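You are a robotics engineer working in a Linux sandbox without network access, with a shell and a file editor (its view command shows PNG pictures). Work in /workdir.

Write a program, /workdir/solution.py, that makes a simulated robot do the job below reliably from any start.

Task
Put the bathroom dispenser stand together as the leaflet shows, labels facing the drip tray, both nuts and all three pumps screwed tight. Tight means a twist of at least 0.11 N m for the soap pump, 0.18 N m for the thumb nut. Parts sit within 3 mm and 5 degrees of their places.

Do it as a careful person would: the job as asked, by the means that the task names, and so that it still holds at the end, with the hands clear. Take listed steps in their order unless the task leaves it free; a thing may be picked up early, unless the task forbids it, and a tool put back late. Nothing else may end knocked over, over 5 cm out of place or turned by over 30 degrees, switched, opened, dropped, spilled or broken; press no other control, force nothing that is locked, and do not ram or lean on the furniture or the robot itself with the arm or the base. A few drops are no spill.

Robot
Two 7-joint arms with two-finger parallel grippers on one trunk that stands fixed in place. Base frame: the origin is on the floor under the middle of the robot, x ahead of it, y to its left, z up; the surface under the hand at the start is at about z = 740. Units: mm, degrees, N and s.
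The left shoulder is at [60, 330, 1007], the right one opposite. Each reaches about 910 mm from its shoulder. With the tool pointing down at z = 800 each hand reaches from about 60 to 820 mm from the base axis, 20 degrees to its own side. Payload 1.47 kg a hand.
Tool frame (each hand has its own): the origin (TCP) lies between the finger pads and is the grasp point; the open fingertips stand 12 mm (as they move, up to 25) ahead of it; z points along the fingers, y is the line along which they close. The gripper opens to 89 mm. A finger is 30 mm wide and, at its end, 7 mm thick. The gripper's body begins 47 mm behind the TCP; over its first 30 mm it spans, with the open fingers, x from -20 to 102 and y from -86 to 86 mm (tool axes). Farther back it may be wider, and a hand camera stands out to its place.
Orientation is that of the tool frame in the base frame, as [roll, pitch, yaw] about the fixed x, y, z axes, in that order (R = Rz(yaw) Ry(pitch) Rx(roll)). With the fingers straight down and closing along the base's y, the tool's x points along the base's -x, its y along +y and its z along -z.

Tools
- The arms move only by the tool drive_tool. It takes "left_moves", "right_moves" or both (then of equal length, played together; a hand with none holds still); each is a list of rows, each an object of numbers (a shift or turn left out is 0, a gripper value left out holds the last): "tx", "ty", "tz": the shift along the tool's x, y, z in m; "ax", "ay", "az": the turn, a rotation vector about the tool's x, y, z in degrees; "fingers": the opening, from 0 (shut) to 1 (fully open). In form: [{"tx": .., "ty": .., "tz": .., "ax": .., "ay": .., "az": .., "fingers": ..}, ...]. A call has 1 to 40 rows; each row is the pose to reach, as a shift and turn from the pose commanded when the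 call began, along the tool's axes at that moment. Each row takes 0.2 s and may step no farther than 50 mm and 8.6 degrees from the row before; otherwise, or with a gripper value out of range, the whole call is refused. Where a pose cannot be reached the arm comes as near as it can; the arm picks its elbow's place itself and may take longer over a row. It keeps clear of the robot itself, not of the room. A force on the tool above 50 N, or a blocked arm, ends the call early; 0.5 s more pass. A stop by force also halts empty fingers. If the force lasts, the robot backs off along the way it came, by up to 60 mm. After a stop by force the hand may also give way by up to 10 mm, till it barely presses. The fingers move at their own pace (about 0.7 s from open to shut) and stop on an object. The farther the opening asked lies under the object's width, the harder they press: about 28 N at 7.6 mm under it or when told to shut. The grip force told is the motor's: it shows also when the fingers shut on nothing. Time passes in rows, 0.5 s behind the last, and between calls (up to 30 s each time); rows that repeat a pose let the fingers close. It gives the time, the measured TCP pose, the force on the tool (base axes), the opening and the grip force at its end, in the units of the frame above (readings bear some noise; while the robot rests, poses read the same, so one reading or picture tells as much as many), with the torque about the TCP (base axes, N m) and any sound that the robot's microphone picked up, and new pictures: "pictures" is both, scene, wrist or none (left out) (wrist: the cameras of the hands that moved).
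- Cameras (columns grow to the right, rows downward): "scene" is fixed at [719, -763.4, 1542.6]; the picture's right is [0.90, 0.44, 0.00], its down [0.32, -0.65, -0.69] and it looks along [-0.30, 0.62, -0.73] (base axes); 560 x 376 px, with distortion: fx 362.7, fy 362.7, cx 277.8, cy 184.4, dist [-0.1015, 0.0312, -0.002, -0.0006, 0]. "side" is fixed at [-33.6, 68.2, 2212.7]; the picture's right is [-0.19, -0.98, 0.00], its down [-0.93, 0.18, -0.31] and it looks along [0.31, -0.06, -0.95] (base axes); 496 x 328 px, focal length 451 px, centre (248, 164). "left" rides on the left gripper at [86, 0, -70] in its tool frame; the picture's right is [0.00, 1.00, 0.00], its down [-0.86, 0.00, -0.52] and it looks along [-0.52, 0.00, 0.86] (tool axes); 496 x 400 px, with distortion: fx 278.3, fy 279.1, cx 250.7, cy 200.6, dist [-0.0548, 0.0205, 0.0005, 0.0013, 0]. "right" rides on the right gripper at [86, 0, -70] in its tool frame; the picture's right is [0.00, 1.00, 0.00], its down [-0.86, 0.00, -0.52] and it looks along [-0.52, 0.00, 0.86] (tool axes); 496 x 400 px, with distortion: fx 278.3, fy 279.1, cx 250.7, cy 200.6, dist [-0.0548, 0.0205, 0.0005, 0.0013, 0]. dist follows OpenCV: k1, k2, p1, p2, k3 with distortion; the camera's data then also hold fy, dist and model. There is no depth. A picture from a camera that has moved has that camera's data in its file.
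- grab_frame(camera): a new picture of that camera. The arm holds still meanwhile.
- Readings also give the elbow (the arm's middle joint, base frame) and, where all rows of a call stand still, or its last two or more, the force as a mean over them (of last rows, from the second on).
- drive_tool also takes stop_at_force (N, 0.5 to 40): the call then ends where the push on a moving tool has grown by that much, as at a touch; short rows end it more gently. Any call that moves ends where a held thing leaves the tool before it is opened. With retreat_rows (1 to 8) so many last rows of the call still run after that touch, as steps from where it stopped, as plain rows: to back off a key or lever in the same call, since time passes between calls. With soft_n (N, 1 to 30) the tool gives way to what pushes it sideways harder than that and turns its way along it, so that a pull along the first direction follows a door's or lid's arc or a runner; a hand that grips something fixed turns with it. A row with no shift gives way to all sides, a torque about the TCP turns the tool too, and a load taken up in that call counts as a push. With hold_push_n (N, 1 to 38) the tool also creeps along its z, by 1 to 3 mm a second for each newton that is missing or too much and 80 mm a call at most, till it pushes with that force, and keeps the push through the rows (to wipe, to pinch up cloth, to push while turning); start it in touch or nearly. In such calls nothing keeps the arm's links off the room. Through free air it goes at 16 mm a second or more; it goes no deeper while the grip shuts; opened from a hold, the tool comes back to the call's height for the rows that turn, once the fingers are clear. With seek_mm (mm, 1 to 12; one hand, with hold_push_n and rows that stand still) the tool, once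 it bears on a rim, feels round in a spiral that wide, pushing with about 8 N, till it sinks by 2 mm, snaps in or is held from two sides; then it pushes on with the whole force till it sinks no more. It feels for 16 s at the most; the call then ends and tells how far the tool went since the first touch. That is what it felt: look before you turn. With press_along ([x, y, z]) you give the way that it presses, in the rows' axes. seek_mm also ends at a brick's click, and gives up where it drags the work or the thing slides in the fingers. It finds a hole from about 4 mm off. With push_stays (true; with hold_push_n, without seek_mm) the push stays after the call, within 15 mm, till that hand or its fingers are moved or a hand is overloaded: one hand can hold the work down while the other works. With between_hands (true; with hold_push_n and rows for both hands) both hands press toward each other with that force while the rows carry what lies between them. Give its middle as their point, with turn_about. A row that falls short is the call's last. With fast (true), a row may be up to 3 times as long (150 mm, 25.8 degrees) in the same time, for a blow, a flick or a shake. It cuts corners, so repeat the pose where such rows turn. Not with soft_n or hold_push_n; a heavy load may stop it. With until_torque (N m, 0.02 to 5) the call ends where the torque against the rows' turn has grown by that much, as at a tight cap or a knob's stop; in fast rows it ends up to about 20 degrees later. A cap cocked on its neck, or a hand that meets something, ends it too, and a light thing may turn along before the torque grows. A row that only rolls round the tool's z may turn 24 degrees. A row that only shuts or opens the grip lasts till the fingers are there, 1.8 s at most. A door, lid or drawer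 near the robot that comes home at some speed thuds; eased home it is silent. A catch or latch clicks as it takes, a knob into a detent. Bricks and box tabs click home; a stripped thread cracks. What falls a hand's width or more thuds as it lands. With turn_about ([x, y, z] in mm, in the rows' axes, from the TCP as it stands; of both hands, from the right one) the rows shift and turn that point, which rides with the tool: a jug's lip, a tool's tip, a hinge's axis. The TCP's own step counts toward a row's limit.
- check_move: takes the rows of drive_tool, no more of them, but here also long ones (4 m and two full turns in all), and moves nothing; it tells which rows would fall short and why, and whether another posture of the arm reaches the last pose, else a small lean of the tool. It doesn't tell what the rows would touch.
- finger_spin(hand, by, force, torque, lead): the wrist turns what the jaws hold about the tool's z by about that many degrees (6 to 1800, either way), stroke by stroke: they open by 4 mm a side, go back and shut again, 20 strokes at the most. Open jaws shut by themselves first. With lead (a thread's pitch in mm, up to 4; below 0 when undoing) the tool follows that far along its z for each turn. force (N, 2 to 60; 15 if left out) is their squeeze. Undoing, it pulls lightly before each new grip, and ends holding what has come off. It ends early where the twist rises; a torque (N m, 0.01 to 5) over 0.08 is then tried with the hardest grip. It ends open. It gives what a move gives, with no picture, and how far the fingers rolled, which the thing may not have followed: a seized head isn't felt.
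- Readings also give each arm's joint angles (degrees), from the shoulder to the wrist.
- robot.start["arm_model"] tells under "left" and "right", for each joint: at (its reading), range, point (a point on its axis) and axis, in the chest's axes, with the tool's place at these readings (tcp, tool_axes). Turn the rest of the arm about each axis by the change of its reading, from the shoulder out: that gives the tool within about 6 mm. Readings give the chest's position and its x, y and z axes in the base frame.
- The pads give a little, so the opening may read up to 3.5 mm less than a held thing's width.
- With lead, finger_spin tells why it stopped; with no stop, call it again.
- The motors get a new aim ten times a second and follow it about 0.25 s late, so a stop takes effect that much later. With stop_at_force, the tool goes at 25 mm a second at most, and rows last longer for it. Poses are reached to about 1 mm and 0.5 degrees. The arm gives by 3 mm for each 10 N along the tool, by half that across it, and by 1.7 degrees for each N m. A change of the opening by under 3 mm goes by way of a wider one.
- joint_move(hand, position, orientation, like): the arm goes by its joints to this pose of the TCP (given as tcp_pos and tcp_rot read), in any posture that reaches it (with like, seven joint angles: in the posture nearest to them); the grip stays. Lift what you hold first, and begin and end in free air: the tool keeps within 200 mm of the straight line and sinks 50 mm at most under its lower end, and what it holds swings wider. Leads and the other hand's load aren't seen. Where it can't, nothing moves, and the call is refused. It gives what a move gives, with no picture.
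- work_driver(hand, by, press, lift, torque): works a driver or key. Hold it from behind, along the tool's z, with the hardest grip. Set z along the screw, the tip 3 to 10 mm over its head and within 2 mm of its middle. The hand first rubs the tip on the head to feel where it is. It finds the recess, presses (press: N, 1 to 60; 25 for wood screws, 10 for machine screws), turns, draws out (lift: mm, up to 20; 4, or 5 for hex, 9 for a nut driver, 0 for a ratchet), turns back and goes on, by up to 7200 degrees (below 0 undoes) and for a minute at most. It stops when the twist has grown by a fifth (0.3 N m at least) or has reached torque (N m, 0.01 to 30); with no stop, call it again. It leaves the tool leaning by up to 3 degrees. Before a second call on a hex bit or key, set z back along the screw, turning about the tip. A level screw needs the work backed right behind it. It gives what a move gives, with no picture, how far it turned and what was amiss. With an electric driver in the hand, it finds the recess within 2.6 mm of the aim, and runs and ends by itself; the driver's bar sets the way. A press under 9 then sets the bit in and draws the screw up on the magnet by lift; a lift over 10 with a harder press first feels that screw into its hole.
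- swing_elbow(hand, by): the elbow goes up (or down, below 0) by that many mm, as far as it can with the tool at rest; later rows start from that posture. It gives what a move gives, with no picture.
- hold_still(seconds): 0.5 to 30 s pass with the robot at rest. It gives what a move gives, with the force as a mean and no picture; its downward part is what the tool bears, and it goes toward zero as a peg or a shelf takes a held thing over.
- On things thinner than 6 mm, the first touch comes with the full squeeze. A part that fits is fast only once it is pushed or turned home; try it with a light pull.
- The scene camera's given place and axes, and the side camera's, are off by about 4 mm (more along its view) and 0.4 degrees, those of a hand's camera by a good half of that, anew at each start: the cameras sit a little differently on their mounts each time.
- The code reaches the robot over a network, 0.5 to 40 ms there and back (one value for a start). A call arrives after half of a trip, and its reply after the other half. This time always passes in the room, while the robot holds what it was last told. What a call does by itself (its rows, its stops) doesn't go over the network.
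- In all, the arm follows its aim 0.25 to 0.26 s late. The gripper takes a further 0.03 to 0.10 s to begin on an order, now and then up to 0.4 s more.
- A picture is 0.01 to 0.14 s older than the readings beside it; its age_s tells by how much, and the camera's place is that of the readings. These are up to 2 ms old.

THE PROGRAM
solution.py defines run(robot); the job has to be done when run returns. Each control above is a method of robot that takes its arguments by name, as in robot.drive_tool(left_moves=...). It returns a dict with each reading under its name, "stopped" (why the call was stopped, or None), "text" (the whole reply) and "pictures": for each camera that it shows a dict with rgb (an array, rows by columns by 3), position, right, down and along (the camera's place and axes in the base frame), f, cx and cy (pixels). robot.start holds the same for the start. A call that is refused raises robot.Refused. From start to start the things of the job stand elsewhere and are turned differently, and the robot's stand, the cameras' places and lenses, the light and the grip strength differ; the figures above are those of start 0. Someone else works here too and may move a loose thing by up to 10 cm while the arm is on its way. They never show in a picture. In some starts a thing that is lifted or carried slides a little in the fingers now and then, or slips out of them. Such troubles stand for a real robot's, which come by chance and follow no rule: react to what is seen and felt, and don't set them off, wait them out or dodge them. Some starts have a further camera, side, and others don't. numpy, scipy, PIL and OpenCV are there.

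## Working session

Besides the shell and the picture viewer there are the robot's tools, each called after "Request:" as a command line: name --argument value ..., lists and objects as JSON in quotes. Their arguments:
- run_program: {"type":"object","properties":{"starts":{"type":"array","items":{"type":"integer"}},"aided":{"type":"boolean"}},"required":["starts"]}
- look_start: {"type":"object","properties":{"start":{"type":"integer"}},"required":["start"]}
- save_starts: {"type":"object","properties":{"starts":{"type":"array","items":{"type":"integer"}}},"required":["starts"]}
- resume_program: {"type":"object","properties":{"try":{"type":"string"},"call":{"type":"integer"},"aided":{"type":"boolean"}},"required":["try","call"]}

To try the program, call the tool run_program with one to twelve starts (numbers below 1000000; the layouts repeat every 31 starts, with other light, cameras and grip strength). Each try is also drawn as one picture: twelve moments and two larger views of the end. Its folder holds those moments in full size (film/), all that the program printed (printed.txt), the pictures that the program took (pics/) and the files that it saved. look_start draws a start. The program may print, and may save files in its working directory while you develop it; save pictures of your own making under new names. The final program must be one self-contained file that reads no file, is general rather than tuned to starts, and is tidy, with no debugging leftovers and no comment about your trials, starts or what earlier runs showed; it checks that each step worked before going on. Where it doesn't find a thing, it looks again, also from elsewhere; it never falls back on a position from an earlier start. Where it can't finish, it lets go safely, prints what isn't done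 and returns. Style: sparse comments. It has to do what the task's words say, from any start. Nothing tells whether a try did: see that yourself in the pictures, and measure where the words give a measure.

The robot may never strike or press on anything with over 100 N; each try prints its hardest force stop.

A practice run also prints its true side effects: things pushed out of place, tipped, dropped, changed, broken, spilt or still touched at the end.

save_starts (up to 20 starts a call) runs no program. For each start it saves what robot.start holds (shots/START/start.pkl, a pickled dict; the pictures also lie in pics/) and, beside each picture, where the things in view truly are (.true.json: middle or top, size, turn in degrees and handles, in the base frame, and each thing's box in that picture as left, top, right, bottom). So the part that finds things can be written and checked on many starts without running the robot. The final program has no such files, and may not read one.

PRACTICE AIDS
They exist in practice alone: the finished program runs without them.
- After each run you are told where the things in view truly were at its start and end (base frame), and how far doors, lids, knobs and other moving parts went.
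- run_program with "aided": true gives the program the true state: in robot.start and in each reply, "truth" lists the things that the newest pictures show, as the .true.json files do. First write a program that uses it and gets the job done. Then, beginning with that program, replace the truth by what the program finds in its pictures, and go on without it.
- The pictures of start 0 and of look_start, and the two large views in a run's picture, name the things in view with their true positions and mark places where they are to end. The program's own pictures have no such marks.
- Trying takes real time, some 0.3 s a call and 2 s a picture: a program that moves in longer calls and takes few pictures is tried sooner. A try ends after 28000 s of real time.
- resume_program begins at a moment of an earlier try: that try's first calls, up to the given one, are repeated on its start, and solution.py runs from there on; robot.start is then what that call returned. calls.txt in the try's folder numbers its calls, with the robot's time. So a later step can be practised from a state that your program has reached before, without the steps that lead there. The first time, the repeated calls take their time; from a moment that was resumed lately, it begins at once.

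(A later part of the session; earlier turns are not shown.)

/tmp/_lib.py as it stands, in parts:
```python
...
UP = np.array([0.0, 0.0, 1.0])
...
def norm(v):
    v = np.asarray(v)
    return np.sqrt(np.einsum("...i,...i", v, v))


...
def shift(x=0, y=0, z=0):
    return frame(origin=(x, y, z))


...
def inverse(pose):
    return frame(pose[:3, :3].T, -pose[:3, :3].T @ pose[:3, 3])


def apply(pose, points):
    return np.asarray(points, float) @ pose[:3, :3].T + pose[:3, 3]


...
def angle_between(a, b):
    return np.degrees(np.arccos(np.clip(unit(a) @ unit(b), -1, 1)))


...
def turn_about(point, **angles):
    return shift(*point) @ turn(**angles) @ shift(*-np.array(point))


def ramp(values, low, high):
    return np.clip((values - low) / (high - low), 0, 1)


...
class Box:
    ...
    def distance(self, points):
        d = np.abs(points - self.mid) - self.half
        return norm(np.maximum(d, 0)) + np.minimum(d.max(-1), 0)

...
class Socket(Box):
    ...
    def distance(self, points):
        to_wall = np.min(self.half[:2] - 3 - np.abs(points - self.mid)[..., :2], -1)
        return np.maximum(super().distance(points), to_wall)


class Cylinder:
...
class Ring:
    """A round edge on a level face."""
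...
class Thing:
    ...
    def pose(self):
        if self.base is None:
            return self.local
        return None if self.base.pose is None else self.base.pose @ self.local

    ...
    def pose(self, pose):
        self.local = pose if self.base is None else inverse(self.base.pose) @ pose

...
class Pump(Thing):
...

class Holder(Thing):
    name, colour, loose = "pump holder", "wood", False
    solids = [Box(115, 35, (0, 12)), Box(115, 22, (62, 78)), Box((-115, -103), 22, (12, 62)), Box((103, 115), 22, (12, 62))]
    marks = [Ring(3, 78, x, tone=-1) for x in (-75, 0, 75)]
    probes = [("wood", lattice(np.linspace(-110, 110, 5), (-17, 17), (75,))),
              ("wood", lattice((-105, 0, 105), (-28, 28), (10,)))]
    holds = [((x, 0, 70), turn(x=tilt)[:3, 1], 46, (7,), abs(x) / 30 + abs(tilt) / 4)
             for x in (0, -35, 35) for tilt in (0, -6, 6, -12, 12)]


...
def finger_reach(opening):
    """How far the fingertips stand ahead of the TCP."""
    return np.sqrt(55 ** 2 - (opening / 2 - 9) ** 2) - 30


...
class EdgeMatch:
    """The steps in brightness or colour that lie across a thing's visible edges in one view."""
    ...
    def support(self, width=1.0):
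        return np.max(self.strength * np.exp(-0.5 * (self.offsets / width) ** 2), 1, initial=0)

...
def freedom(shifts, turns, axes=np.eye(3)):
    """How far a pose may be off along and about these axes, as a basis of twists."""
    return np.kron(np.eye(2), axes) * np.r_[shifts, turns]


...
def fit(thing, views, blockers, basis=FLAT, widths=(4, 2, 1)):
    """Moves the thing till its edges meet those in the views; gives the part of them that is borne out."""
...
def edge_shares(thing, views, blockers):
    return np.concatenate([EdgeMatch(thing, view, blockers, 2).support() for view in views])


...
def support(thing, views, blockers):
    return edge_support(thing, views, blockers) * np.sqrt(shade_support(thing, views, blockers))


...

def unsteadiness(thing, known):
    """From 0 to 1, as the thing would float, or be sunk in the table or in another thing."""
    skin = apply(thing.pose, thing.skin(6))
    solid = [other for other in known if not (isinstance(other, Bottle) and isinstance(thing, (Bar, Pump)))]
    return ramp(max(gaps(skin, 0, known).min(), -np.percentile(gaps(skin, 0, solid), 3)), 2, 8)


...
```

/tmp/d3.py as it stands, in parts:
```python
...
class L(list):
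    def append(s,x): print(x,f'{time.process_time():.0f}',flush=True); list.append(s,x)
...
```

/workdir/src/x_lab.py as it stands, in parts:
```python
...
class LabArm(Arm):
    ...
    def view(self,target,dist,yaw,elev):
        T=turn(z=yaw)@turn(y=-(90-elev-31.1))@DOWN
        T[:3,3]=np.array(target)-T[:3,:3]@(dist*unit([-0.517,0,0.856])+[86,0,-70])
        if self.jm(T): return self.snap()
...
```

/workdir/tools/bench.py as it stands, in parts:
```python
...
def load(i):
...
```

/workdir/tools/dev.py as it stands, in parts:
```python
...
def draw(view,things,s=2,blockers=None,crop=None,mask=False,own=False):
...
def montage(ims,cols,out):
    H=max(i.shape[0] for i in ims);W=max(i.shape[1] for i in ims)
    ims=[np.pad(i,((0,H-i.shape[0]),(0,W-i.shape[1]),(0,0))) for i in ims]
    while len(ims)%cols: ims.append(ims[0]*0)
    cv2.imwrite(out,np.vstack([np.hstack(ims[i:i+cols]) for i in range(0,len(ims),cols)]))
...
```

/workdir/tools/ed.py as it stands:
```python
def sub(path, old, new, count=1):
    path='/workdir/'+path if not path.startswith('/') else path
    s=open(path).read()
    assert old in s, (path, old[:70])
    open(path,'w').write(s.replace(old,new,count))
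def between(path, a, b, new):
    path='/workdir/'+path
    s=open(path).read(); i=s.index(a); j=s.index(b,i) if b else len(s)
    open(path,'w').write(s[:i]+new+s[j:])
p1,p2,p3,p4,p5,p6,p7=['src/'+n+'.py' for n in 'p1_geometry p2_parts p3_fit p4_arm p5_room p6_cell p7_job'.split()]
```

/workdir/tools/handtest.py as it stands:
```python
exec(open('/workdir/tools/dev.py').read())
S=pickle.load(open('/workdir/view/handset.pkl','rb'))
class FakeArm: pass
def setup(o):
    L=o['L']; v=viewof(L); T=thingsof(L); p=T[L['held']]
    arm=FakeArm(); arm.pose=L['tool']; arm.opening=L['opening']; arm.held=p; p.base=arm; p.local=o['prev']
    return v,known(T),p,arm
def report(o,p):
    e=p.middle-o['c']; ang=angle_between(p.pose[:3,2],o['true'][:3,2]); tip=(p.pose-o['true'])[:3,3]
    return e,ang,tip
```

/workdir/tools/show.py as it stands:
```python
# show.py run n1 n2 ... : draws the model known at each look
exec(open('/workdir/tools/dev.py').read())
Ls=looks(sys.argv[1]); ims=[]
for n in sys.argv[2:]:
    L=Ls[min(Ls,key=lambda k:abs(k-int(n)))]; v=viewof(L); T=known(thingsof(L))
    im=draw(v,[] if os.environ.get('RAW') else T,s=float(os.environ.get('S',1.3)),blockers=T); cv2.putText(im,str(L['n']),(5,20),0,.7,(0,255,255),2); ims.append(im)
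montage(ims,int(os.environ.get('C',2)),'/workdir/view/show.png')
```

```bash
cd /workdir; cat /tmp/bash_jobs.1000/de41d2b6a763/std*; python3 tools/show.py 031_start135 46 108
```

```text
real	5m25.071s
0     frac         | n89 e 2.4/16.2 a 1.7/24.4 tip>4.5 29  e>5 27 | n86 e 4.1/18.6 a 3.2/28.0 tip>4.5 36  e>5 38
0     e.25         | n89 e 2.3/16.6 a 1.9/18.3 tip>4.5 31  e>5 26 | n86 e 4.7/21.8 a 3.0/31.3 tip>4.5 36  e>5 41
0     e.15/.1      | n89 e 2.3/15.7 a 1.9/18.3 tip>4.5 30  e>5 27 | n86 e 4.3/18.0 a 3.1/25.2 tip>4.5 38  e>5 38
0     e.15/.1 p    | n89 e 2.3/8.7 a 1.6/7.3 tip>4.5 25  e>5 21 | n86 e 3.5/15.0 a 2.9/24.0 tip>4.5 32  e>5 29
0     e.25/.1 p    | n89 e 2.3/8.7 a 1.6/7.7 tip>4.5 26  e>5 22 | n86 e 3.6/18.0 a 2.9/27.6 tip>4.5 37  e>5 34
0     e0 p         | n89 e 2.3/15.5 a 1.7/13.7 tip>4.5 28  e>5 25 | n86 e 3.3/15.7 a 2.9/22.3 tip>4.5 35  e>5 32
0     e.25/.1 pp   | n89 e 2.0/7.7 a 1.6/6.9 tip>4.5 24  e>5 17 | n86 e 3.4/16.3 a 2.9/26.7 tip>4.5 32  e>5 29
0     oracle       | n89 e 1.9/5.0 a 1.3/4.7 tip>4.5 19  e>5  9 | n86 e 2.5/6.3 a 1.6/4.8 tip>4.5 17  e>5 16
rt    frac         | n89 e 1.9/8.2 a 1.6/6.5 tip>4.5 18  e>5 13 | n86 e 2.6/13.6 a 2.3/17.2 tip>4.5 25  e>5 28
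rt    e.25         | n89 e 2.1/9.2 a 1.7/8.6 tip>4.5 23  e>5 19 | n86 e 2.6/17.8 a 2.4/21.0 tip>4.5 31  e>5 36
rt    e.15/.1      | n89 e 2.1/9.6 a 1.7/8.2 tip>4.5 24  e>5 19 | n86 e 2.8/17.6 a 2.5/20.7 tip>4.5 31  e>5 37
rt    e.15/.1 p    | n89 e 1.9/6.8 a 1.6/5.0 tip>4.5 17  e>5 11 | n86 e 2.3/11.4 a 2.4/12.9 tip>4.5 22  e>5 22
rt    e.25/.1 p    | n89 e 2.0/7.4 a 1.6/6.2 tip>4.5 18  e>5 12 | n86 e 2.3/11.9 a 2.4/13.4 tip>4.5 21  e>5 21
rt    e0 p         | n89 e 2.0/9.0 a 1.6/7.9 tip>4.5 20  e>5 15 | n86 e 2.3/12.7 a 2.4/16.6 tip>4.5 22  e>5 23
rt    e.25/.1 pp   | n89 e 1.9/6.5 a 1.6/4.1 tip>4.5 15  e>5 10 | n86 e 2.3/12.7 a 2.4/16.1 tip>4.5 22  e>5 23
rt    oracle       | n89 e 1.7/4.5 a 1.3/3.5 tip>4.5 11  e>5  6 | n86 e 2.0/5.4 a 1.4/5.0 tip>4.5 14  e>5 11
rty   frac         | n89 e 2.0/6.3 a 1.6/5.4 tip>4.5 20  e>5 12 | n86 e 2.4/12.3 a 2.0/18.4 tip>4.5 21  e>5 20
rty   e.25         | n89 e 2.2/8.9 a 1.9/8.4 tip>4.5 25  e>5 18 | n86 e 2.6/14.9 a 2.3/20.9 tip>4.5 23  e>5 25
rty   e.15/.1      | n89 e 2.3/9.5 a 2.2/8.4 tip>4.5 30  e>5 19 | n86 e 2.6/13.8 a 2.5/20.7 tip>4.5 26  e>5 27
rty   e.15/.1 p    | n89 e 2.3/6.6 a 1.9/6.8 tip>4.5 28  e>5 13 | n86 e 2.3/8.0 a 2.2/8.8 tip>4.5 17  e>5 15
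rty   e.25/.1 p    | n89 e 2.2/6.6 a 1.7/6.8 tip>4.5 27  e>5 13 | n86 e 2.3/8.0 a 2.1/8.8 tip>4.5 17  e>5 15
rty   e0 p         | n89 e 2.2/8.8 a 1.9/8.8 tip>4.5 27  e>5 12 | n86 e 2.3/10.9 a 2.3/18.3 tip>4.5 23  e>5 19
rty   e.25/.1 pp   | n89 e 2.2/6.5 a 1.7/5.5 tip>4.5 27  e>5 13 | n86 e 2.3/8.0 a 2.3/10.3 tip>4.5 18  e>5 15
rty   oracle       | n89 e 1.8/4.4 a 1.3/4.0 tip>4.5 11  e>5  7 | n86 e 2.1/5.5 a 1.8/4.5 tip>4.5 14  e>5 10
Rtsy  frac         | n89 e 2.7/9.1 a 1.8/8.9 tip>4.5 25  e>5 19 | n86 e 3.0/10.7 a 2.2/11.7 tip>4.5 20  e>5 21
Rtsy  e.25         | n89 e 2.8/9.0 a 1.7/8.9 tip>4.5 26  e>5 19 | n86 e 2.9/12.9 a 2.4/9.4 tip>4.5 20  e>5 20
Rtsy  e.15/.1      | n89 e 2.8/9.5 a 1.8/9.8 tip>4.5 25  e>5 19 | n86 e 3.0/12.9 a 2.6/16.7 tip>4.5 25  e>5 23
Rtsy  e.15/.1 p    | n89 e 2.6/7.0 a 1.7/5.3 tip>4.5 25  e>5 13 | n86 e 2.8/8.3 a 2.4/7.2 tip>4.5 18  e>5 15
Rtsy  e.25/.1 p    | n89 e 2.6/7.0 a 1.6/5.3 tip>4.5 24  e>5 13 | n86 e 2.8/8.3 a 2.4/6.1 tip>4.5 17  e>5 14
Rtsy  e0 p         | n89 e 2.8/8.2 a 1.8/8.5 tip>4.5 25  e>5 15 | n86 e 2.8/8.8 a 2.4/7.2 tip>4.5 19  e>5 14
Rtsy  e.25/.1 pp   | n89 e 2.6/6.5 a 1.6/5.3 tip>4.5 23  e>5 12 | n86 e 2.8/8.4 a 2.4/6.1 tip>4.5 18  e>5 16
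Rtsy  oracle       | n89 e 2.4/4.7 a 1.6/5.1 tip>4.5 16  e>5  7 | n86 e 2.5/5.9 a 2.0/4.0 tip>4.5 13  e>5 13
```

View /workdir/view/show.png

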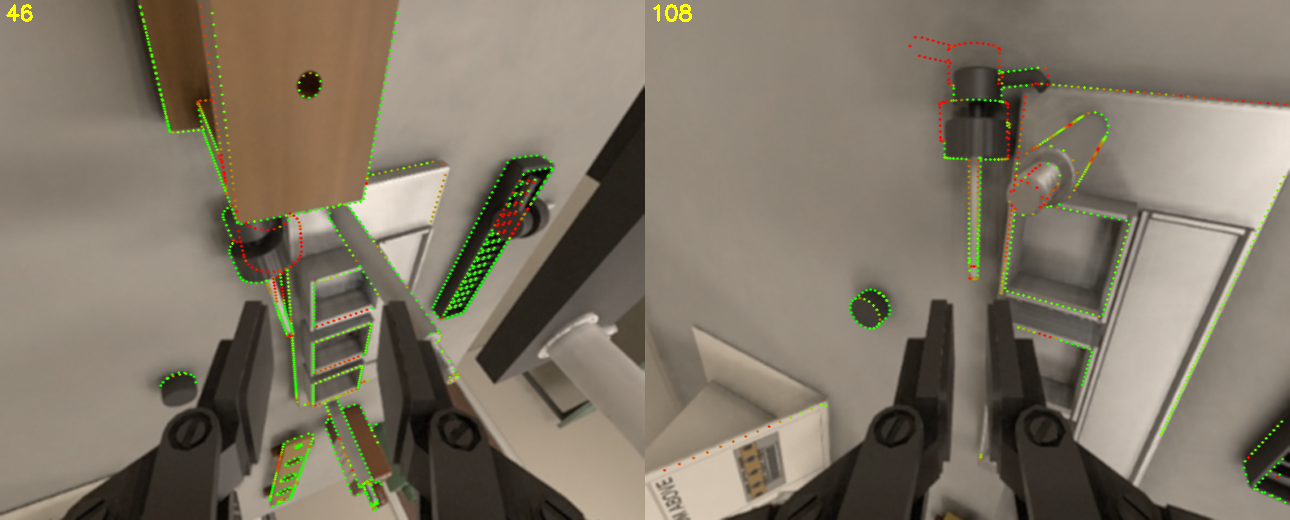

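```bash
cd /workdir; for d in runs/02[6-9]* runs/03*; do awk -v d=${d#runs/} '/ inspect /&&!/= inspect/{ins=1} /= inspect/{ins=0} /= spot 0\.[6-9]/{if(ins) print d,$0}' $d/log.txt; done | sed -e 's/  */ /g; s/\[ /[/g' | cut -c1-170
```

```text
028_start112 190 369.1 = spot 0.98 lock bar [695.7 414.4 758.6] yaw91.3 tilt3.4 | true [696.0, 415.0, 757.0] -89.0 0 err[-0.3 -0.6 1.6] cpu15
030_start41 477 891.5 = spot 0.75 soap pump [550.2 -98.4 804.3] yaw-74.6 tilt132.6 | true [534.0, -407.0, 770.0] 110.0 102 err[16.2 308.6 34.3] cpu9
030_start41 483 908.4 = spot 0.60 soap pump [601.9 -97.7 799.9] yaw-108.9 tilt51.5 | true [534.0, -407.0, 770.0] 110.0 102 err[67.9 309.3 29.9] cpu7
031_start135 90 228.1 = spot 0.74 soap pump [402. -56.3 755. ] yaw25.1 tilt71.3 | true [402.0, -57.0, 755.0] 20.0 73 err[0. 0.7 -0. ] cpu6
031_start135 98 245.7 = spot 0.75 soap pump [401.9 -56.3 755.5] yaw22.9 tilt72.5 | true [402.0, -57.0, 755.0] 20.0 73 err[-0.1 0.7 0.5] cpu7
031_start135 128 318.2 = spot 0.65 soap pump [616.1 -25.1 760.7] yaw-161.9 tilt87.0 | true [621.0, -54.0, 763.0] 140.0 102 err[-4.9 28.9 -2.3] cpu13
031_start135 166 400.1 = spot 0.76 soap pump [402.1 -56.2 754.2] yaw31.8 tilt73.1 | true [402.0, -57.0, 755.0] 20.0 73 err[0.1 0.8 -0.8] cpu6
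031_start135 177 426.1 = spot 0.67 soap pump [404. -53.5 750.1] yaw64.9 tilt74.5 | true [402.0, -57.0, 755.0] 20.0 73 err[2. 3.5 -4.9] cpu6
031_start149 440 786.5 = spot 0.80 soap pump [505.6 -89.5 858.6] yaw15.1 tilt9.6 | true [505.0, -91.0, 858.0] 10.0 9 err[0.6 1.5 0.6] cpu20
031_start149 448 820.5 = spot 0.63 soap pump [513.4 -82.5 851.3] yaw70.3 tilt0.0 | true [506.0, -92.0, 851.0] 12.0 0 err[7.4 9.5 0.3] cpu16awk: fatal: cannot open file `runs/026_start34/log.txt' for reading: No such file or directory
```

```bash
cd /workdir; export OMP_NUM_THREADS=1 OPENBLAS_NUM_THREADS=1; cat > /tmp/e.py <<'E'
exec(open('/tmp/d.py').read().split('for variant')[0])
def mf(pd,pa,k=5,c=0,pw=0):
    def f(r,nom):
        d,a=dev(r,nom); n=r['nd']+r['nt']; return ((r['sd']+r['st'])/(n+k)-c)*n**pw*(1-pd*ramp(d,2,10)-pa*ramp(a,4,15))
    return f
F={'f.15':mf(.15,.15),'f.25/.1':mf(.25,.1),'f.15 k50':mf(.15,.15,50),'f.25/.1 k50':mf(.25,.1,50),'f.25/.1 k150':mf(.25,.1,150),'f.15/.05 k100':mf(.15,.05,100)}
for variant in ('rt','rty'):
    out=pickle.load(open(f'/tmp/hand_{variant}.pkl','rb'))
    for k,f in F.items():
        line=f'{variant:5} {k:14}'
        for first in (True,False):
            E=[max(o[5],key=lambda r:f(r,o[3]))['rep'] for o in out if o[2]==first]
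            e=np.array([norm(x[0]) for x in E]); a=np.array([x[1] for x in E]); tip=np.array([norm(x[2][:2]) for x in E])
            line+=' | n%d e %.1f/%.1f a %.1f/%.1f tip>4.5 %2d  e>5 %2d'%(len(e),np.median(e),np.percentile(e,90),np.median(a),np.percentile(a,90),(tip>4.5).sum(),(e>5).sum())
        print(line)
f=F['f.25/.1 k50']
for o in out:
    r=max(o[5],key=lambda r:f(r,o[3])); e,a,tip=r['rep']; b=min(o[5],key=lambda r:norm(r['rep'][2])+norm(r['rep'][0]))
    if norm(e)>4.5 or a>5: print(o[0][4:],o[1],o[2],'a',o[4],'e',e.round(),'ang %.0f'%a,'sup %.2f n%d'%((r['sd']+r['st'])/(r['nd']+r['nt']),r['nd']+r['nt']),'| best',b['rep'][0].round(),'%.0f'%b['rep'][1],'sup %.2f n%d'%((b['sd']+b['st'])/(b['nd']+b['nt']),b['nd']+b['nt']))
E
python3 /tmp/e.py
```

```text
rt    f.15           | n89 e 1.9/5.1 a 1.4/4.4 tip>4.5 18  e>5  9 | n86 e 2.4/12.9 a 2.1/19.0 tip>4.5 23  e>5 24
rt    f.25/.1        | n89 e 1.8/5.1 a 1.4/4.1 tip>4.5 17  e>5  9 | n86 e 2.3/13.2 a 2.1/20.4 tip>4.5 22  e>5 24
rt    f.15 k50       | n89 e 1.9/5.1 a 1.5/4.2 tip>4.5 18  e>5  9 | n86 e 2.3/11.5 a 2.0/16.4 tip>4.5 23  e>5 23
rt    f.25/.1 k50    | n89 e 1.9/5.1 a 1.4/4.1 tip>4.5 16  e>5  9 | n86 e 2.3/12.7 a 2.1/19.0 tip>4.5 22  e>5 24
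rt    f.25/.1 k150   | n89 e 1.9/5.2 a 1.5/5.0 tip>4.5 15  e>5  9 | n86 e 2.3/11.5 a 2.3/19.0 tip>4.5 22  e>5 23
rt    f.15/.05 k100  | n89 e 1.9/8.4 a 1.6/6.5 tip>4.5 16  e>5 12 | n86 e 2.3/11.4 a 2.3/12.9 tip>4.5 22  e>5 22
rty   f.15           | n89 e 2.0/5.3 a 1.6/5.4 tip>4.5 21  e>5 10 | n86 e 2.4/11.3 a 2.0/19.8 tip>4.5 19  e>5 17
rty   f.25/.1        | n89 e 2.0/6.2 a 1.6/4.8 tip>4.5 20  e>5 11 | n86 e 2.3/12.0 a 2.1/19.3 tip>4.5 20  e>5 18
rty   f.15 k50       | n89 e 2.1/6.3 a 1.7/5.9 tip>4.5 22  e>5 11 | n86 e 2.3/9.9 a 1.9/10.4 tip>4.5 16  e>5 17
rty   f.25/.1 k50    | n89 e 2.1/7.1 a 1.7/5.5 tip>4.5 22  e>5 13 | n86 e 2.3/12.0 a 2.3/18.4 tip>4.5 21  e>5 18
rty   f.25/.1 k150   | n89 e 2.1/7.5 a 1.7/5.7 tip>4.5 22  e>5 13 | n86 e 2.3/8.5 a 2.3/15.6 tip>4.5 19  e>5 17
rty   f.15/.05 k100  | n89 e 2.1/7.5 a 1.7/8.3 tip>4.5 24  e>5 13 | n86 e 2.3/9.2 a 2.2/10.8 tip>4.5 19  e>5 16
start62 647 True a -2.0 e [-2.  2.  4.] ang 1 sup 0.56 n187 | best [-1.  0.  1.] 1 sup 0.51 n188
start65 618 True a -1.0 e [ 2.  5. -0.] ang 5 sup 0.54 n110 | best [-0.  1. -1.] 1 sup 0.51 n121
start65 679 True a -2.0 e [-5.  3. -1.] ang 1 sup 0.45 n130 | best [-5.  3. -1.] 1 sup 0.45 n130
start65 684 False a -2.0 e [-5.  3. -1.] ang 1 sup 0.37 n128 | best [-5.  3. -1.] 1 sup 0.37 n128
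start65 689 False a -15.0 e [-3.  3.  1.] ang 1 sup 0.50 n163 | best [-3.  3.  1.] 1 sup 0.50 n166
start65 701 False a -11.0 e [-4.  3.  2.] ang 0 sup 0.52 n157 | best [-4.  3.  2.] 0 sup 0.52 n157
start65 703 False a -10.0 e [-4.  4. -2.] ang 1 sup 0.50 n146 | best [-2.  3. -1.] 1 sup 0.49 n155
start65 766 False a -10.0 e [ 1.  2. -2.] ang 15 sup 0.50 n110 | best [-2. -2. -6.] 4 sup 0.39 n106
start65 768 False a 3.0 e [ 1. -2. -8.] ang 11 sup 0.60 n107 | best [ 1. -0.  1.] 1 sup 0.60 n94
start65 838 True a 1.0 e [-1.  0. -3.] ang 5 sup 0.48 n138 | best [-1.  1. -1.] 3 sup 0.47 n128
start65 857 False a -41.0 e [  2.   7. -11.] ang 26 sup 0.33 n167 | best [-5. -7.  2.] 5 sup 0.33 n179
start65 858 False a -41.0 e [  2.   7. -11.] ang 26 sup 0.35 n167 | best [-5. -7.  2.] 5 sup 0.32 n176
start65 952 False a -20.5 e [ 2. 10.  6.] ang 18 sup 0.39 n120 | best [-3. -0.  0.] 4 sup 0.39 n169
start65 954 False a -7.0 e [ 5. 13. -7.] ang 18 sup 0.52 n118 | best [-2.  0.  1.] 2 sup 0.44 n139
start65 1005 True a -4.5 e [ -3. -11.   2.] ang 22 sup 0.58 n119 | best [-2. -3. -2.] 8 sup 0.46 n101
start68 752 True a -1.5 e [ 13.   5. -17.] ang 27 sup 0.42 n133 | best [ 1. -1.  1.] 2 sup 0.55 n15
start68 766 True a 9.0 e [-4.  2.  5.] ang 2 sup 0.49 n202 | best [ 3. -1. -4.] 7 sup 0.31 n229
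start68 1208 False a 10.0 e [21.  7.  5.] ang 23 sup 0.38 n140 | best [11. -2.  5.] 4 sup 0.30 n107
start105 566 True a -4.0 e [-0.  0.  1.] ang 8 sup 0.60 n176 | best [ 1. -1.  0.] 4 sup 0.52 n184
start33 664 True a -1.5 e [-1.  3. -1.] ang 5 sup 0.37 n113 | best [-1.  3. -1.] 5 sup 0.37 n113
start41 554 True a -1.0 e [ 2. -2.  0.] ang 5 sup 0.47 n108 | best [ 1.  1. -4.] 1 sup 0.41 n113
start74 1098 True a -2.0 e [-4. -0.  5.] ang 10 sup 0.74 n8 | best [-1.  1.  1.] 1 sup 0.30 n21
start128 455 True a -33.0 e [-1. -3.  3.] ang 37 sup 0.30 n191 | best [ 1.  4. -1.] 25 sup 0.24 n200
start128 456 False a -33.0 e [-1. -3.  3.] ang 37 sup 0.29 n188 | best [ 1.  3. -1.] 25 sup 0.26 n198
start131 697 False a -21.5 e [ 4.  0. -3.] ang 11 sup 0.37 n186 | best [-6.  4. -1.] 4 sup 0.31 n180
start135 232 True a 0.0 e [-3. -4.  7.] ang 2 sup 0.62 n233 | best [ 4.  2. -4.] 4 sup 0.38 n225
start135 289 True a 0.0 e [-9. 17. -1.] ang 1 sup 0.56 n212 | best [-9. 16. -2.] 3 sup 0.55 n204
start135 736 True a 1.5 e [14. -7.  1.] ang 1 sup 0.48 n161 | best [11. -4.  2.] 7 sup 0.45 n137
start135 833 True a -7.0 e [ 1.  0. -3.] ang 12 sup 0.51 n108 | best [ 2. -4. -2.] 3 sup 0.34 n128
start135 845 False a 1.0 e [-4. 15.  3.] ang 20 sup 0.49 n116 | best [ 0.  1. -1.] 2 sup 0.39 n100
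start135 856 False a -2.5 e [ 0.  3. -4.] ang 2 sup 0.38 n98 | best [ 1. -1.  2.] 5 sup 0.26 n114
start135 875 False a -8.5 e [ 0. -1. -7.] ang 9 sup 0.46 n99 | best [1. 0. 1.] 1 sup 0.49 n112
start139 515 False a 7.0 e [1. 2. 1.] ang 7 sup 0.54 n116 | best [1. 2. 0.] 7 sup 0.51 n115
start139 529 False a -2.5 e [11. -2.  5.] ang 23 sup 0.40 n107 | best [1. 1. 5.] 8 sup 0.35 n147
start139 530 False a -2.5 e [11. -2.  7.] ang 24 sup 0.40 n102 | best [3. 1. 4.] 2 sup 0.26 n122
start139 555 True a 10.0 e [14.  2. 18.] ang 32 sup 0.47 n111 | best [ 2. -5.  2.] 3 sup 0.44 n125
start139 566 False a -24.0 e [21.  6. 12.] ang 57 sup 0.42 n112 | best [-3. -6.  3.] 5 sup 0.48 n165
start139 574 False a -43.0 e [-4. -4.  5.] ang 3 sup 0.58 n192 | best [-3. -2.  3.] 5 sup 0.54 n194
start139 582 False a -23.5 e [-3. -2. 13.] ang 18 sup 0.34 n160 | best [-2. -1.  0.] 10 sup 0.42 n191
start139 619 True a -1.0 e [ 17.   3. -17.] ang 35 sup 0.10 n106 | best [-0.  2.  1.] 1 sup 0.22 n5
start140 47 True a -1.5 e [-3.  0. -7.] ang 2 sup 0.60 n191 | best [-3. -0. -4.] 8 sup 0.58 n181
start140 397 True a 1.5 e [-8. -4.  0.] ang 3 sup 0.51 n171 | best [-7. -3.  1.] 1 sup 0.49 n166
start140 403 False a -17.5 e [-5. -2.  5.] ang 2 sup 0.56 n189 | best [-5. -2.  5.] 2 sup 0.56 n189
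start149 575 False a 3.5 e [-3. -1. -3.] ang 1 sup 0.63 n198 | best [-1. -1. -2.] 0 sup 0.58 n197
```

```bash
cd /workdir; export OMP_NUM_THREADS=1 OPENBLAS_NUM_THREADS=1; cat > /tmp/c.py <<'E'
exec(open('/workdir/tools/handtest.py').read())
variant=sys.argv[1]
if 'r' in variant: Pump.marks=[Ring(11.1,99.9),Ring(15.4,77.7)]
if 't' in variant: Pump.solids[3].tone=0
P=[o for o in S if o['name']=='soap pump' and norm(apply(inverse(o['L']['tool'])@o['true'],70*UP)-apply(o['nominal'],70*UP))<40]
out=[]
for o in P:
    v,T,p,arm=setup(o); tool=arm.pose; T=[p]
    sink = -tool[2, :3] * [1, 0, 1]; pivot=(finger_reach(arm.opening)-7)*UP
    R=[]
    for far,tilt in list(itertools.product((0,7),(0,-10,10,-20,20,-30,30,-42,42)))+[(16,0),(26,0)]:
        p.local=shift(*far*sink)@turn_about(pivot,y=tilt)@o['nominal']
        if p.bounds.distance(inverse(p.local)[:3, 3] + 15 * p.local[2, :3]) < 12:
            ax=p.pose[:3,2]; k=0.3 if 'k' in variant else 1
            lever=np.cross(tool[:3,1],p.pose[:3,3]-apply(tool,pivot))*np.radians(1)
            b=np.transpose([np.r_[5*k*tool[:3,0],0,0,0],np.r_[.3*tool[:3,1],0,0,0],np.r_[4*k*tool[:3,2],0,0,0],5*k*np.r_[lever,tool[:3,1]],np.r_[0,0,0,5*ax],np.r_[0,0,0,.5*np.cross(ax,tool[:3,1])]])
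            fit(p,[v],T,b,(6,3,1.5,1))
            m=EdgeMatch(p,v,T,2); sup=m.support(); loc=apply(inverse(p.pose),m.points); tube=(loc[:,2]<61)
            R.append(dict(far=far,tilt=tilt,local=p.local,sd=sup[~tube].sum(),nd=(~tube).sum(),st=sup[tube].sum(),nt=tube.sum(),rep=report(o,p)))
    out.append((o['run'],o['n'],o['first'],o['nominal'],o['a'],R))
pickle.dump(out,open(f'/tmp/hand_{variant}.pkl','wb'))
E
sed -i "s/for variant in ('rt','rty'):/for variant in sys.argv[1:]:/; /^f=F/,\$d" /tmp/e.py; sed -i "s/^F={/F={'e.25\/.1 pp':mk(.25,.1,.3,.15),'oracle':F['oracle'],/" /tmp/e.py
time (python3 /tmp/c.py r2 & python3 /tmp/c.py rt2; wait; python3 /tmp/c.py rk2 & python3 /tmp/c.py rtk2; wait); python3 /tmp/e.py r2 rt2 rk2 rtk2
```

```text
r2    e.25/.1 pp     | n89 e 2.3/4.3 a 2.2/5.5 tip>4.5 26  e>5  9 | n86 e 2.4/8.6 a 1.6/13.1 tip>4.5 22  e>5 12
r2    oracle         | n89 e 1.9/4.0 a 1.4/3.5 tip>4.5 13  e>5  7 | n86 e 2.2/5.1 a 1.2/4.2 tip>4.5 14  e>5  9
r2    f.15           | n89 e 2.2/7.2 a 1.9/7.7 tip>4.5 26  e>5 12 | n86 e 2.4/9.4 a 1.2/15.2 tip>4.5 25  e>5 16
r2    f.25/.1        | n89 e 2.1/6.4 a 1.8/7.5 tip>4.5 25  e>5 11 | n86 e 2.4/9.6 a 1.3/15.2 tip>4.5 25  e>5 17
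r2    f.15 k50       | n89 e 2.2/6.4 a 2.1/6.5 tip>4.5 27  e>5 11 | n86 e 2.4/8.4 a 1.2/13.9 tip>4.5 24  e>5 15
r2    f.25/.1 k50    | n89 e 2.1/6.4 a 1.9/6.5 tip>4.5 26  e>5 11 | n86 e 2.4/9.6 a 1.6/15.2 tip>4.5 25  e>5 17
r2    f.25/.1 k150   | n89 e 2.3/6.4 a 2.2/5.5 tip>4.5 27  e>5 11 | n86 e 2.4/8.4 a 1.4/13.9 tip>4.5 22  e>5 14
r2    f.15/.05 k100  | n89 e 2.3/7.2 a 2.2/7.7 tip>4.5 29  e>5 12 | n86 e 2.4/9.6 a 1.3/16.0 tip>4.5 22  e>5 13
rt2   e.25/.1 pp     | n89 e 1.9/5.9 a 1.8/4.9 tip>4.5 24  e>5 11 | n86 e 2.3/8.4 a 1.7/16.2 tip>4.5 22  e>5 13
rt2   oracle         | n89 e 1.9/4.4 a 1.4/4.0 tip>4.5 15  e>5  8 | n86 e 2.2/5.0 a 1.3/3.7 tip>4.5 15  e>5  9
rt2   f.15           | n89 e 1.9/5.5 a 1.7/5.9 tip>4.5 25  e>5 10 | n86 e 2.3/7.7 a 1.2/12.4 tip>4.5 23  e>5 14
rt2   f.25/.1        | n89 e 1.9/5.5 a 1.7/5.3 tip>4.5 23  e>5 10 | n86 e 2.3/8.4 a 1.2/12.4 tip>4.5 25  e>5 16
rt2   f.15 k50       | n89 e 1.9/5.0 a 1.7/5.6 tip>4.5 25  e>5  9 | n86 e 2.3/7.5 a 1.2/12.4 tip>4.5 23  e>5 12
rt2   f.25/.1 k50    | n89 e 1.9/5.0 a 1.8/5.0 tip>4.5 23  e>5  9 | n86 e 2.3/7.5 a 1.5/11.3 tip>4.5 23  e>5 13
rt2   f.25/.1 k150   | n89 e 1.9/5.0 a 1.7/5.0 tip>4.5 24  e>5  9 | n86 e 2.3/7.5 a 1.6/13.1 tip>4.5 22  e>5 15
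rt2   f.15/.05 k100  | n89 e 1.9/5.3 a 1.8/5.6 tip>4.5 25  e>5 10 | n86 e 2.3/8.4 a 1.7/13.1 tip>4.5 22  e>5 12
rk2   e.25/.1 pp     | n89 e 1.9/8.7 a 1.4/4.9 tip>4.5 17  e>5 12 | n86 e 2.0/5.9 a 1.3/9.4 tip>4.5 21  e>5 15
rk2   oracle         | n89 e 1.7/3.5 a 1.3/3.4 tip>4.5  9  e>5  5 | n86 e 1.8/4.7 a 1.3/4.1 tip>4.5 10  e>5  6
rk2   f.15           | n89 e 1.9/8.7 a 1.3/10.2 tip>4.5 19  e>5 13 | n86 e 2.0/7.7 a 1.4/14.6 tip>4.5 27  e>5 18
rk2   f.25/.1        | n89 e 1.9/9.0 a 1.4/13.0 tip>4.5 19  e>5 14 | n86 e 2.1/10.0 a 1.7/19.1 tip>4.5 30  e>5 22
rk2   f.15 k50       | n89 e 1.9/8.7 a 1.3/4.9 tip>4.5 18  e>5 13 | n86 e 2.0/7.7 a 1.4/14.6 tip>4.5 26  e>5 19
rk2   f.25/.1 k50    | n89 e 1.9/9.0 a 1.3/9.5 tip>4.5 19  e>5 14 | n86 e 2.0/9.2 a 1.7/17.5 tip>4.5 28  e>5 22
rk2   f.25/.1 k150   | n89 e 1.9/8.7 a 1.3/6.5 tip>4.5 18  e>5 13 | n86 e 2.0/7.2 a 1.5/14.6 tip>4.5 25  e>5 18
rk2   f.15/.05 k100  | n89 e 1.9/9.1 a 1.4/13.7 tip>4.5 20  e>5 15 | n86 e 2.0/9.4 a 1.5/18.1 tip>4.5 25  e>5 20
rtk2  e.25/.1 pp     | n89 e 1.9/7.1 a 1.3/3.4 tip>4.5 11  e>5 11 | n86 e 2.1/6.5 a 1.5/8.9 tip>4.5 23  e>5 14
rtk2  oracle         | n89 e 1.6/2.8 a 1.2/3.0 tip>4.5  8  e>5  5 | n86 e 1.8/4.7 a 1.3/4.3 tip>4.5 11  e>5  6
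rtk2  f.15           | n89 e 1.9/7.1 a 1.3/3.4 tip>4.5 12  e>5 11 | n86 e 1.9/7.0 a 1.5/9.1 tip>4.5 24  e>5 15
rtk2  f.25/.1        | n89 e 1.9/7.5 a 1.3/3.4 tip>4.5 12  e>5 12 | n86 e 1.9/7.1 a 1.3/9.4 tip>4.5 23  e>5 16
rtk2  f.15 k50       | n89 e 1.8/7.1 a 1.3/3.2 tip>4.5 11  e>5 11 | n86 e 2.0/6.5 a 1.7/9.1 tip>4.5 24  e>5 15
rtk2  f.25/.1 k50    | n89 e 1.9/7.5 a 1.3/3.4 tip>4.5 12  e>5 12 | n86 e 2.0/7.7 a 1.3/10.7 tip>4.5 22  e>5 16
rtk2  f.25/.1 k150   | n89 e 1.9/7.1 a 1.3/3.8 tip>4.5 12  e>5 12 | n86 e 1.9/7.3 a 1.3/14.7 tip>4.5 24  e>5 15
rtk2  f.15/.05 k100  | n89 e 1.9/7.5 a 1.4/4.4 tip>4.5 13  e>5 13 | n86 e 2.1/6.5 a 1.3/9.4 tip>4.5 21  e>5 14
real	7m24.064s
user	14m22.951s
sys	0m1.904s
```

```bash
cd /workdir; export OMP_NUM_THREADS=1 OPENBLAS_NUM_THREADS=1; python3 - <<'E'
exec(open('/workdir/tools/ed.py').read())
sub(p2,'''class Holder(Thing):''','''class HeldPump(Pump):
    """Close to the camera its rims gleam, and its tube may be lighter or darker than what is behind."""
    solids = [*Pump.solids[:3], Cylinder(2.2, (0.6, 62.2)), Pump.solids[4]]
    marks = [Ring(11.1, 99.9), Ring(15.4, 77.7)]


class Holder(Thing):''')
sub(p3,'''def unsteadiness(thing, known):''','''def find_in_hand(thing, expected, view, opening):
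    """A held thing's pose in the tool's frame, as it may have sunk or swung; None if it isn't there."""
    def fitted(far, tilt):
        model.pose, give = tool @ shift(*far * sink) @ turn_about(pads, y=tilt) @ expected, 3.5 if far else 1.5
        if model.distance(apply(tool, pads[None]))[0] > 12:
            return 0, None
        basis = freedom((give, 0.3, give), (0.4, give, 0.4), tool[:3, :3])
        basis[:3] += np.cross(np.radians(basis[3:].T), model.pose[:3, 3] - apply(tool, pads)).T
        fit(model, [view], [], np.c_[basis, np.r_[0, 0, 0, roll * model.pose[:3, 2]]], (6, 3, 1.5, 1))
        shares, local = edge_shares(model, [view], []), inverse(tool) @ model.pose
        moved = norm(apply(local @ inverse(expected), pads) - pads)
        likely = 1 - 0.15 * ramp(moved, 2, 10) - 0.15 * ramp(angle_between(local[:3, 2], expected[:3, 2]), 4, 15)
        return likely * shares.sum() / (len(shares) + 30), local

    tool, pads, sink = view.tool, (finger_reach(opening) - 7) * UP, -view.tool[2, :3] * [1, 0, 1]
    model, roll = (HeldPump(tool @ expected), 5) if isinstance(thing, Pump) else (type(thing)(pose=tool @ expected), 0)
    if len(edge_shares(model, [view], [])) < 30:
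        return expected
    results = [fitted(far, 0) for far in (0, 7, 16, 26, 36, 46)]
    if max(score for score, _ in results) < 0.45:
        results += [fitted(far, sense * tilt) for far in (0, 7, 20) for tilt in (10, 20, 30, 42) for sense in (-1, 1)]
    score, local = max(results, key=lambda result: result[0])
    return local if score > 0.18 else None


def unsteadiness(thing, known):''')
E
cat > /tmp/f.py <<'E'
exec(open('/workdir/tools/handtest.py').read())
out=[]
for o in S[int(sys.argv[1])::2]:
    v,T,p,arm=setup(o)
    loc=find_in_hand(p,o['nominal'],v,arm.opening)
    p.local=o['nominal'] if loc is None else loc
    sh=edge_shares(HeldPump(p.pose) if o['name']=='soap pump' else p,[v],[])
    out.append((o['run'],o['n'],o['name'],o['first'],loc is None,report(o,p),o['err'],o['a'],sh.mean() if len(sh) else 0,len(sh)))
pickle.dump(out,open(f'/tmp/f{sys.argv[1]}.pkl','wb'))
E
cat > /tmp/g.py <<'E'
exec(open('/workdir/tools/dev.py').read())
out=pickle.load(open('/tmp/f0.pkl','rb'))+pickle.load(open('/tmp/f1.pkl','rb')); out.sort(key=lambda o:(o[2],o[0],o[1]))
for name in sorted({o[2] for o in out}):
  for first in (True,False):
    R=[o for o in out if o[2]==name and o[3]==first]
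    if not R: continue
    e=np.array([norm(o[5][0]) for o in R]); old=np.array([norm(o[6]) for o in R]); a=np.array([o[5][1] for o in R]); s=np.array([o[8] for o in R])
    print(name,first,len(R),'none',sum(o[4] for o in R),'new %.1f/%.1f old %.1f/%.1f ang %.1f/%.1f'%(np.median(e),np.percentile(e,90),np.median(old),np.percentile(old,90),np.median(a),np.percentile(a,90)),'sup',np.percentile(s,(0,10,50)),'n',np.percentile([o[9] for o in R],(0,10,50)))
for o in out:
    if o[4] or norm(o[5][0])>(6 if 'pump' in o[2] else 3) or o[5][1]>8: print(o[0][4:],o[1],o[2],o[3],'NONE'*o[4],o[5][0].round(),'%.0f'%o[5][1],'old',o[6].round(),'a',o[7],'%.2f'%o[8],o[9])
E
time (python3 /tmp/f.py 0 & python3 /tmp/f.py 1; wait); python3 /tmp/g.py
```

```text
body wash True 22 none 0 new 0.8/1.8 old 0.7/1.5 ang 0.4/0.9 sup [0.5  0.61 0.7 ] n [144.  164.1 175.5]
body wash False 1 none 0 new 0.5/0.5 old 0.3/0.3 ang 0.8/0.8 sup [0.78 0.78 0.78] n [141. 141. 141.]
conditioner True 21 none 0 new 0.9/1.3 old 1.0/2.1 ang 0.4/0.7 sup [0.37 0.49 0.66] n [139. 149. 165.]
conditioner False 3 none 0 new 1.1/1.2 old 1.2/11.9 ang 0.7/1.3 sup [0.49 0.49 0.5 ] n [191.  192.2 197. ]
drip tray True 20 none 0 new 0.9/1.4 old 0.8/2.3 ang 0.3/0.8 sup [0.59 0.67 0.7 ] n [449.  544.2 667.5]
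drip tray False 2 none 0 new 1.1/1.4 old 1.4/2.1 ang 0.8/0.9 sup [0.58 0.59 0.64] n [551. 562. 606.]
lock bar True 25 none 0 new 0.5/0.9 old 0.5/0.9 ang 0.2/0.8 sup [0.73 0.77 0.83] n [295.  297.4 300. ]
lock bar False 28 none 0 new 0.8/2.7 old 1.5/3.6 ang 13.5/24.3 sup [0.37 0.73 0.78] n [192.  195.1 228. ]
shampoo True 25 none 0 new 0.7/0.9 old 0.8/1.7 ang 0.3/1.1 sup [0.45 0.55 0.68] n [106.  126.4 168. ]
shampoo False 2 none 0 new 23.3/24.4 old 5.9/10.2 ang 1.6/2.1 sup [0.55 0.56 0.63] n [127.  129.4 139. ]
soap pump True 90 none 1 new 1.8/7.3 old 2.4/15.6 ang 1.4/3.4 sup [0.12 0.46 0.58] n [ 11.  107.9 167.5]
soap pump False 86 none 0 new 2.0/6.4 old 4.2/17.3 ang 1.4/9.9 sup [0.32 0.43 0.55] n [ 91.  110.  134.5]
thumb nut True 50 none 0 new 0.9/2.4 old 1.5/2.3 ang 2.9/6.4 sup [0.6  0.7  0.82] n [37. 38. 40.]
thumb nut False 10 none 0 new 1.7/3.2 old 2.2/2.9 ang 4.8/16.3 sup [0.64 0.69 0.8 ] n [38. 38. 40.]
start41 106 conditioner True  [ 0. -2. -2.] 1 old [ -2. -14.  -6.] a 0.0 0.37 190
start75 399 lock bar False  [ 0. -0. -0.] 16 old [ 0. -0. -1.] a 1.5 0.78 230
start75 407 lock bar False  [ 0.  0. -0.] 15 old [-0. -0. -4.] a -7.0 0.76 209
start75 417 lock bar False  [ 0. -0.  0.] 15 old [-0. -0. -4.] a -10.5 0.75 198
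start75 419 lock bar False  [-0. -1.  0.] 19 old [-1. -0. -3.] a -7.0 0.76 197
start75 473 lock bar False  [-0. -0. -1.] 31 old [-0. -0. -2.] a 9.0 0.78 202
start75 485 lock bar False  [ 0.  0. -3.] 13 old [-0.  0. -4.] a -14.0 0.72 196
start75 498 lock bar False  [ 0.  0. -2.] 10 old [ 0.  0. -2.] a -20.5 0.78 192
start75 500 lock bar False  [ 1. -0. -3.] 14 old [ 0. -0. -2.] a -16.5 0.77 193
start75 535 lock bar False  [-0. -0. -0.] 13 old [-0. -0. -0.] a 5.5 0.83 281
start75 561 lock bar False  [ 0. -0.  0.] 16 old [-0. -0. -4.] a -3.0 0.77 225
start75 573 lock bar False  [-1.  0.  0.] 14 old [-1.  0.  0.] a -7.5 0.78 215
start75 575 lock bar False  [ 0. -1.  0.] 14 old [ 0. -1.  0.] a -7.5 0.78 214
start75 623 lock bar False  [ 0.  1. -0.] 14 old [ 0.  0. -0.] a 0.5 0.82 242
start75 633 lock bar False  [ 0. -1. -3.] 38 old [ 0. -1. -4.] a 7.0 0.77 193
start75 648 lock bar False  [-1. -0. -3.] 35 old [-0. -0. -2.] a -10.5 0.73 236
start75 650 lock bar False  [-1. -1. -0.] 21 old [ 0. -0.  2.] a -23.0 0.37 273
start75 728 lock bar False  [-0. -0. -2.] 17 old [-0. -0. -2.] a -9.5 0.76 217
start75 730 lock bar False  [-0. -0. -2.] 13 old [-0. -0. -2.] a -13.5 0.74 219
start68 189 shampoo False  [-0. -0. 22.] 2 old [ -0.  -0. -11.] a 0.0 0.55 151
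start68 201 shampoo False  [-0.  0. 25.] 1 old [-0.  0. -0.] a 0.5 0.71 127
start65 679 soap pump True  [-5.  3. -2.] 2 old [-3.  8. -6.] a -2.0 0.45 132
start65 766 soap pump False  [-1.  0.  1.] 13 old [-1.  0. -6.] a -10.0 0.58 91
start65 952 soap pump False  [1. 8. 3.] 14 old [-2.  2.  4.] a -20.5 0.36 138
start65 1005 soap pump True  [ -3. -11.   2.] 22 old [-1. -3. -6.] a -4.5 0.59 118
start68 766 soap pump True  [-4.  2.  6.] 2 old [-1.  1.  0.] a 9.0 0.52 203
start68 1208 soap pump False  [ 18.   8. -23.] 12 old [14.  2.  6.] a 10.0 0.33 102
start41 768 soap pump True NONE [-4. 49.  6.] 70 old [-4. 50.  6.] a -70.0 0.12 251
start128 455 soap pump True  [-0. -7. -0.] 32 old [-0. -7. -4.] a -33.0 0.28 195
start128 456 soap pump False  [0. 7. 2.] 8 old [-0. -7. -4.] a -33.0 0.35 194
start131 454 soap pump False  [1. 1. 6.] 8 old [ 3. -2. 12.] a -8.5 0.59 205
start135 232 soap pump True  [-3. -4.  7.] 2 old [-2. -3.  6.] a 0.0 0.62 232
start135 289 soap pump True  [-9. 17. -1.] 1 old [-9. 17. -1.] a 0.0 0.55 213
start135 736 soap pump True  [14. -7.  1.] 2 old [13. -6.  1.] a 1.5 0.47 164
start135 833 soap pump True  [-3. 10.  1.] 27 old [ 1.  1. -6.] a -7.0 0.40 112
start135 845 soap pump False  [-5. 15.  3.] 21 old [0. 2. 6.] a 1.0 0.41 115
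start135 856 soap pump False  [ 3. -6. 10.] 27 old [1. 3. 6.] a -2.5 0.34 180
start139 529 soap pump False  [-1.  2.  1.] 18 old [ 0.  1. 17.] a -2.5 0.50 166
start139 530 soap pump False  [-1.  2.  1.] 18 old [ 0.  1. 18.] a -2.5 0.50 167
start139 532 soap pump False  [-3.  1. -7.] 12 old [ 15. -10.  -9.] a -21.0 0.43 153
start139 555 soap pump True  [-4. -7.  1.] 16 old [-6. -8. 19.] a 10.0 0.49 147
start139 566 soap pump False  [-3. -5.  4.] 3 old [ 2. -2. 14.] a -24.0 0.48 166
start139 582 soap pump False  [-14.  -9.   4.] 22 old [-6. -4. 18.] a -23.5 0.55 204
start140 47 soap pump True  [-2.  0. -7.] 2 old [-2. -0. -8.] a -1.5 0.60 192
start140 397 soap pump True  [-8. -4.  0.] 2 old [-8. -4. 13.] a 1.5 0.55 170
start140 403 soap pump False  [-4. -1.  4.] 4 old [-5. -2.  5.] a -17.5 0.58 186
start62 394 thumb nut True  [-0. -1. -4.] 46 old [ 1. -1. -2.] a -80.0 0.68 56
start62 398 thumb nut False  [ 1.  0. -3.] 60 old [ 2.  0. -2.] a 26.5 0.69 55
start65 361 thumb nut True  [ 3. -2.  4.] 19 old [ 0. -0. -2.] a -1.0 0.89 48
start105 317 thumb nut True  [-1.  2.  1.] 34 old [-1.  1.  0.] a 0.0 0.80 50
start112 315 thumb nut True  [2. 2. 3.] 20 old [2. 2. 3.] a -0.5 0.83 47
start121 148 thumb nut True  [2. 3. 1.] 2 old [2. 4. 2.] a 0.0 0.78 51
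start128 375 thumb nut True  [-1. -1. -1.] 36 old [-0.  0.  1.] a 1.0 0.61 51
start140 179 thumb nut False  [-2. -1.  2.] 11 old [-3. -1.  2.] a -0.5 0.64 47
real	2m46.275s
user	5m19.962s
sys	0m1.402s
```

```bash
cd /workdir; export OMP_NUM_THREADS=1 OPENBLAS_NUM_THREADS=1; cat > /tmp/b.py <<'E'
exec(open('/workdir/tools/handtest.py').read())
ims=[]
for key in sys.argv[1:]:
    r,n=key.split(':'); o=[o for o in S if o['run'].endswith('start'+r) and o['n']==int(n)][0]
    v,T,p,arm=setup(o); loc=find_in_hand(p,o['nominal'],v,arm.opening)
    M=HeldPump if o['name']=='soap pump' else type(p)
    for P in (arm.pose@(o['nominal'] if loc is None else loc),o['true']):
        m=M(pose=P); im=draw(v,[m],s=1.5,blockers=[],crop=(apply(o['true'],65*UP),160,170)); cv2.putText(im,key,(5,20),0,.5,(0,255,255),1); ims.append(im)
montage(ims,4,'/workdir/view/show.png')
E
python3 /tmp/b.py 68:189 68:201 135:833 135:845 65:1005 139:555 128:455 139:529
```

```text
(no output)
```

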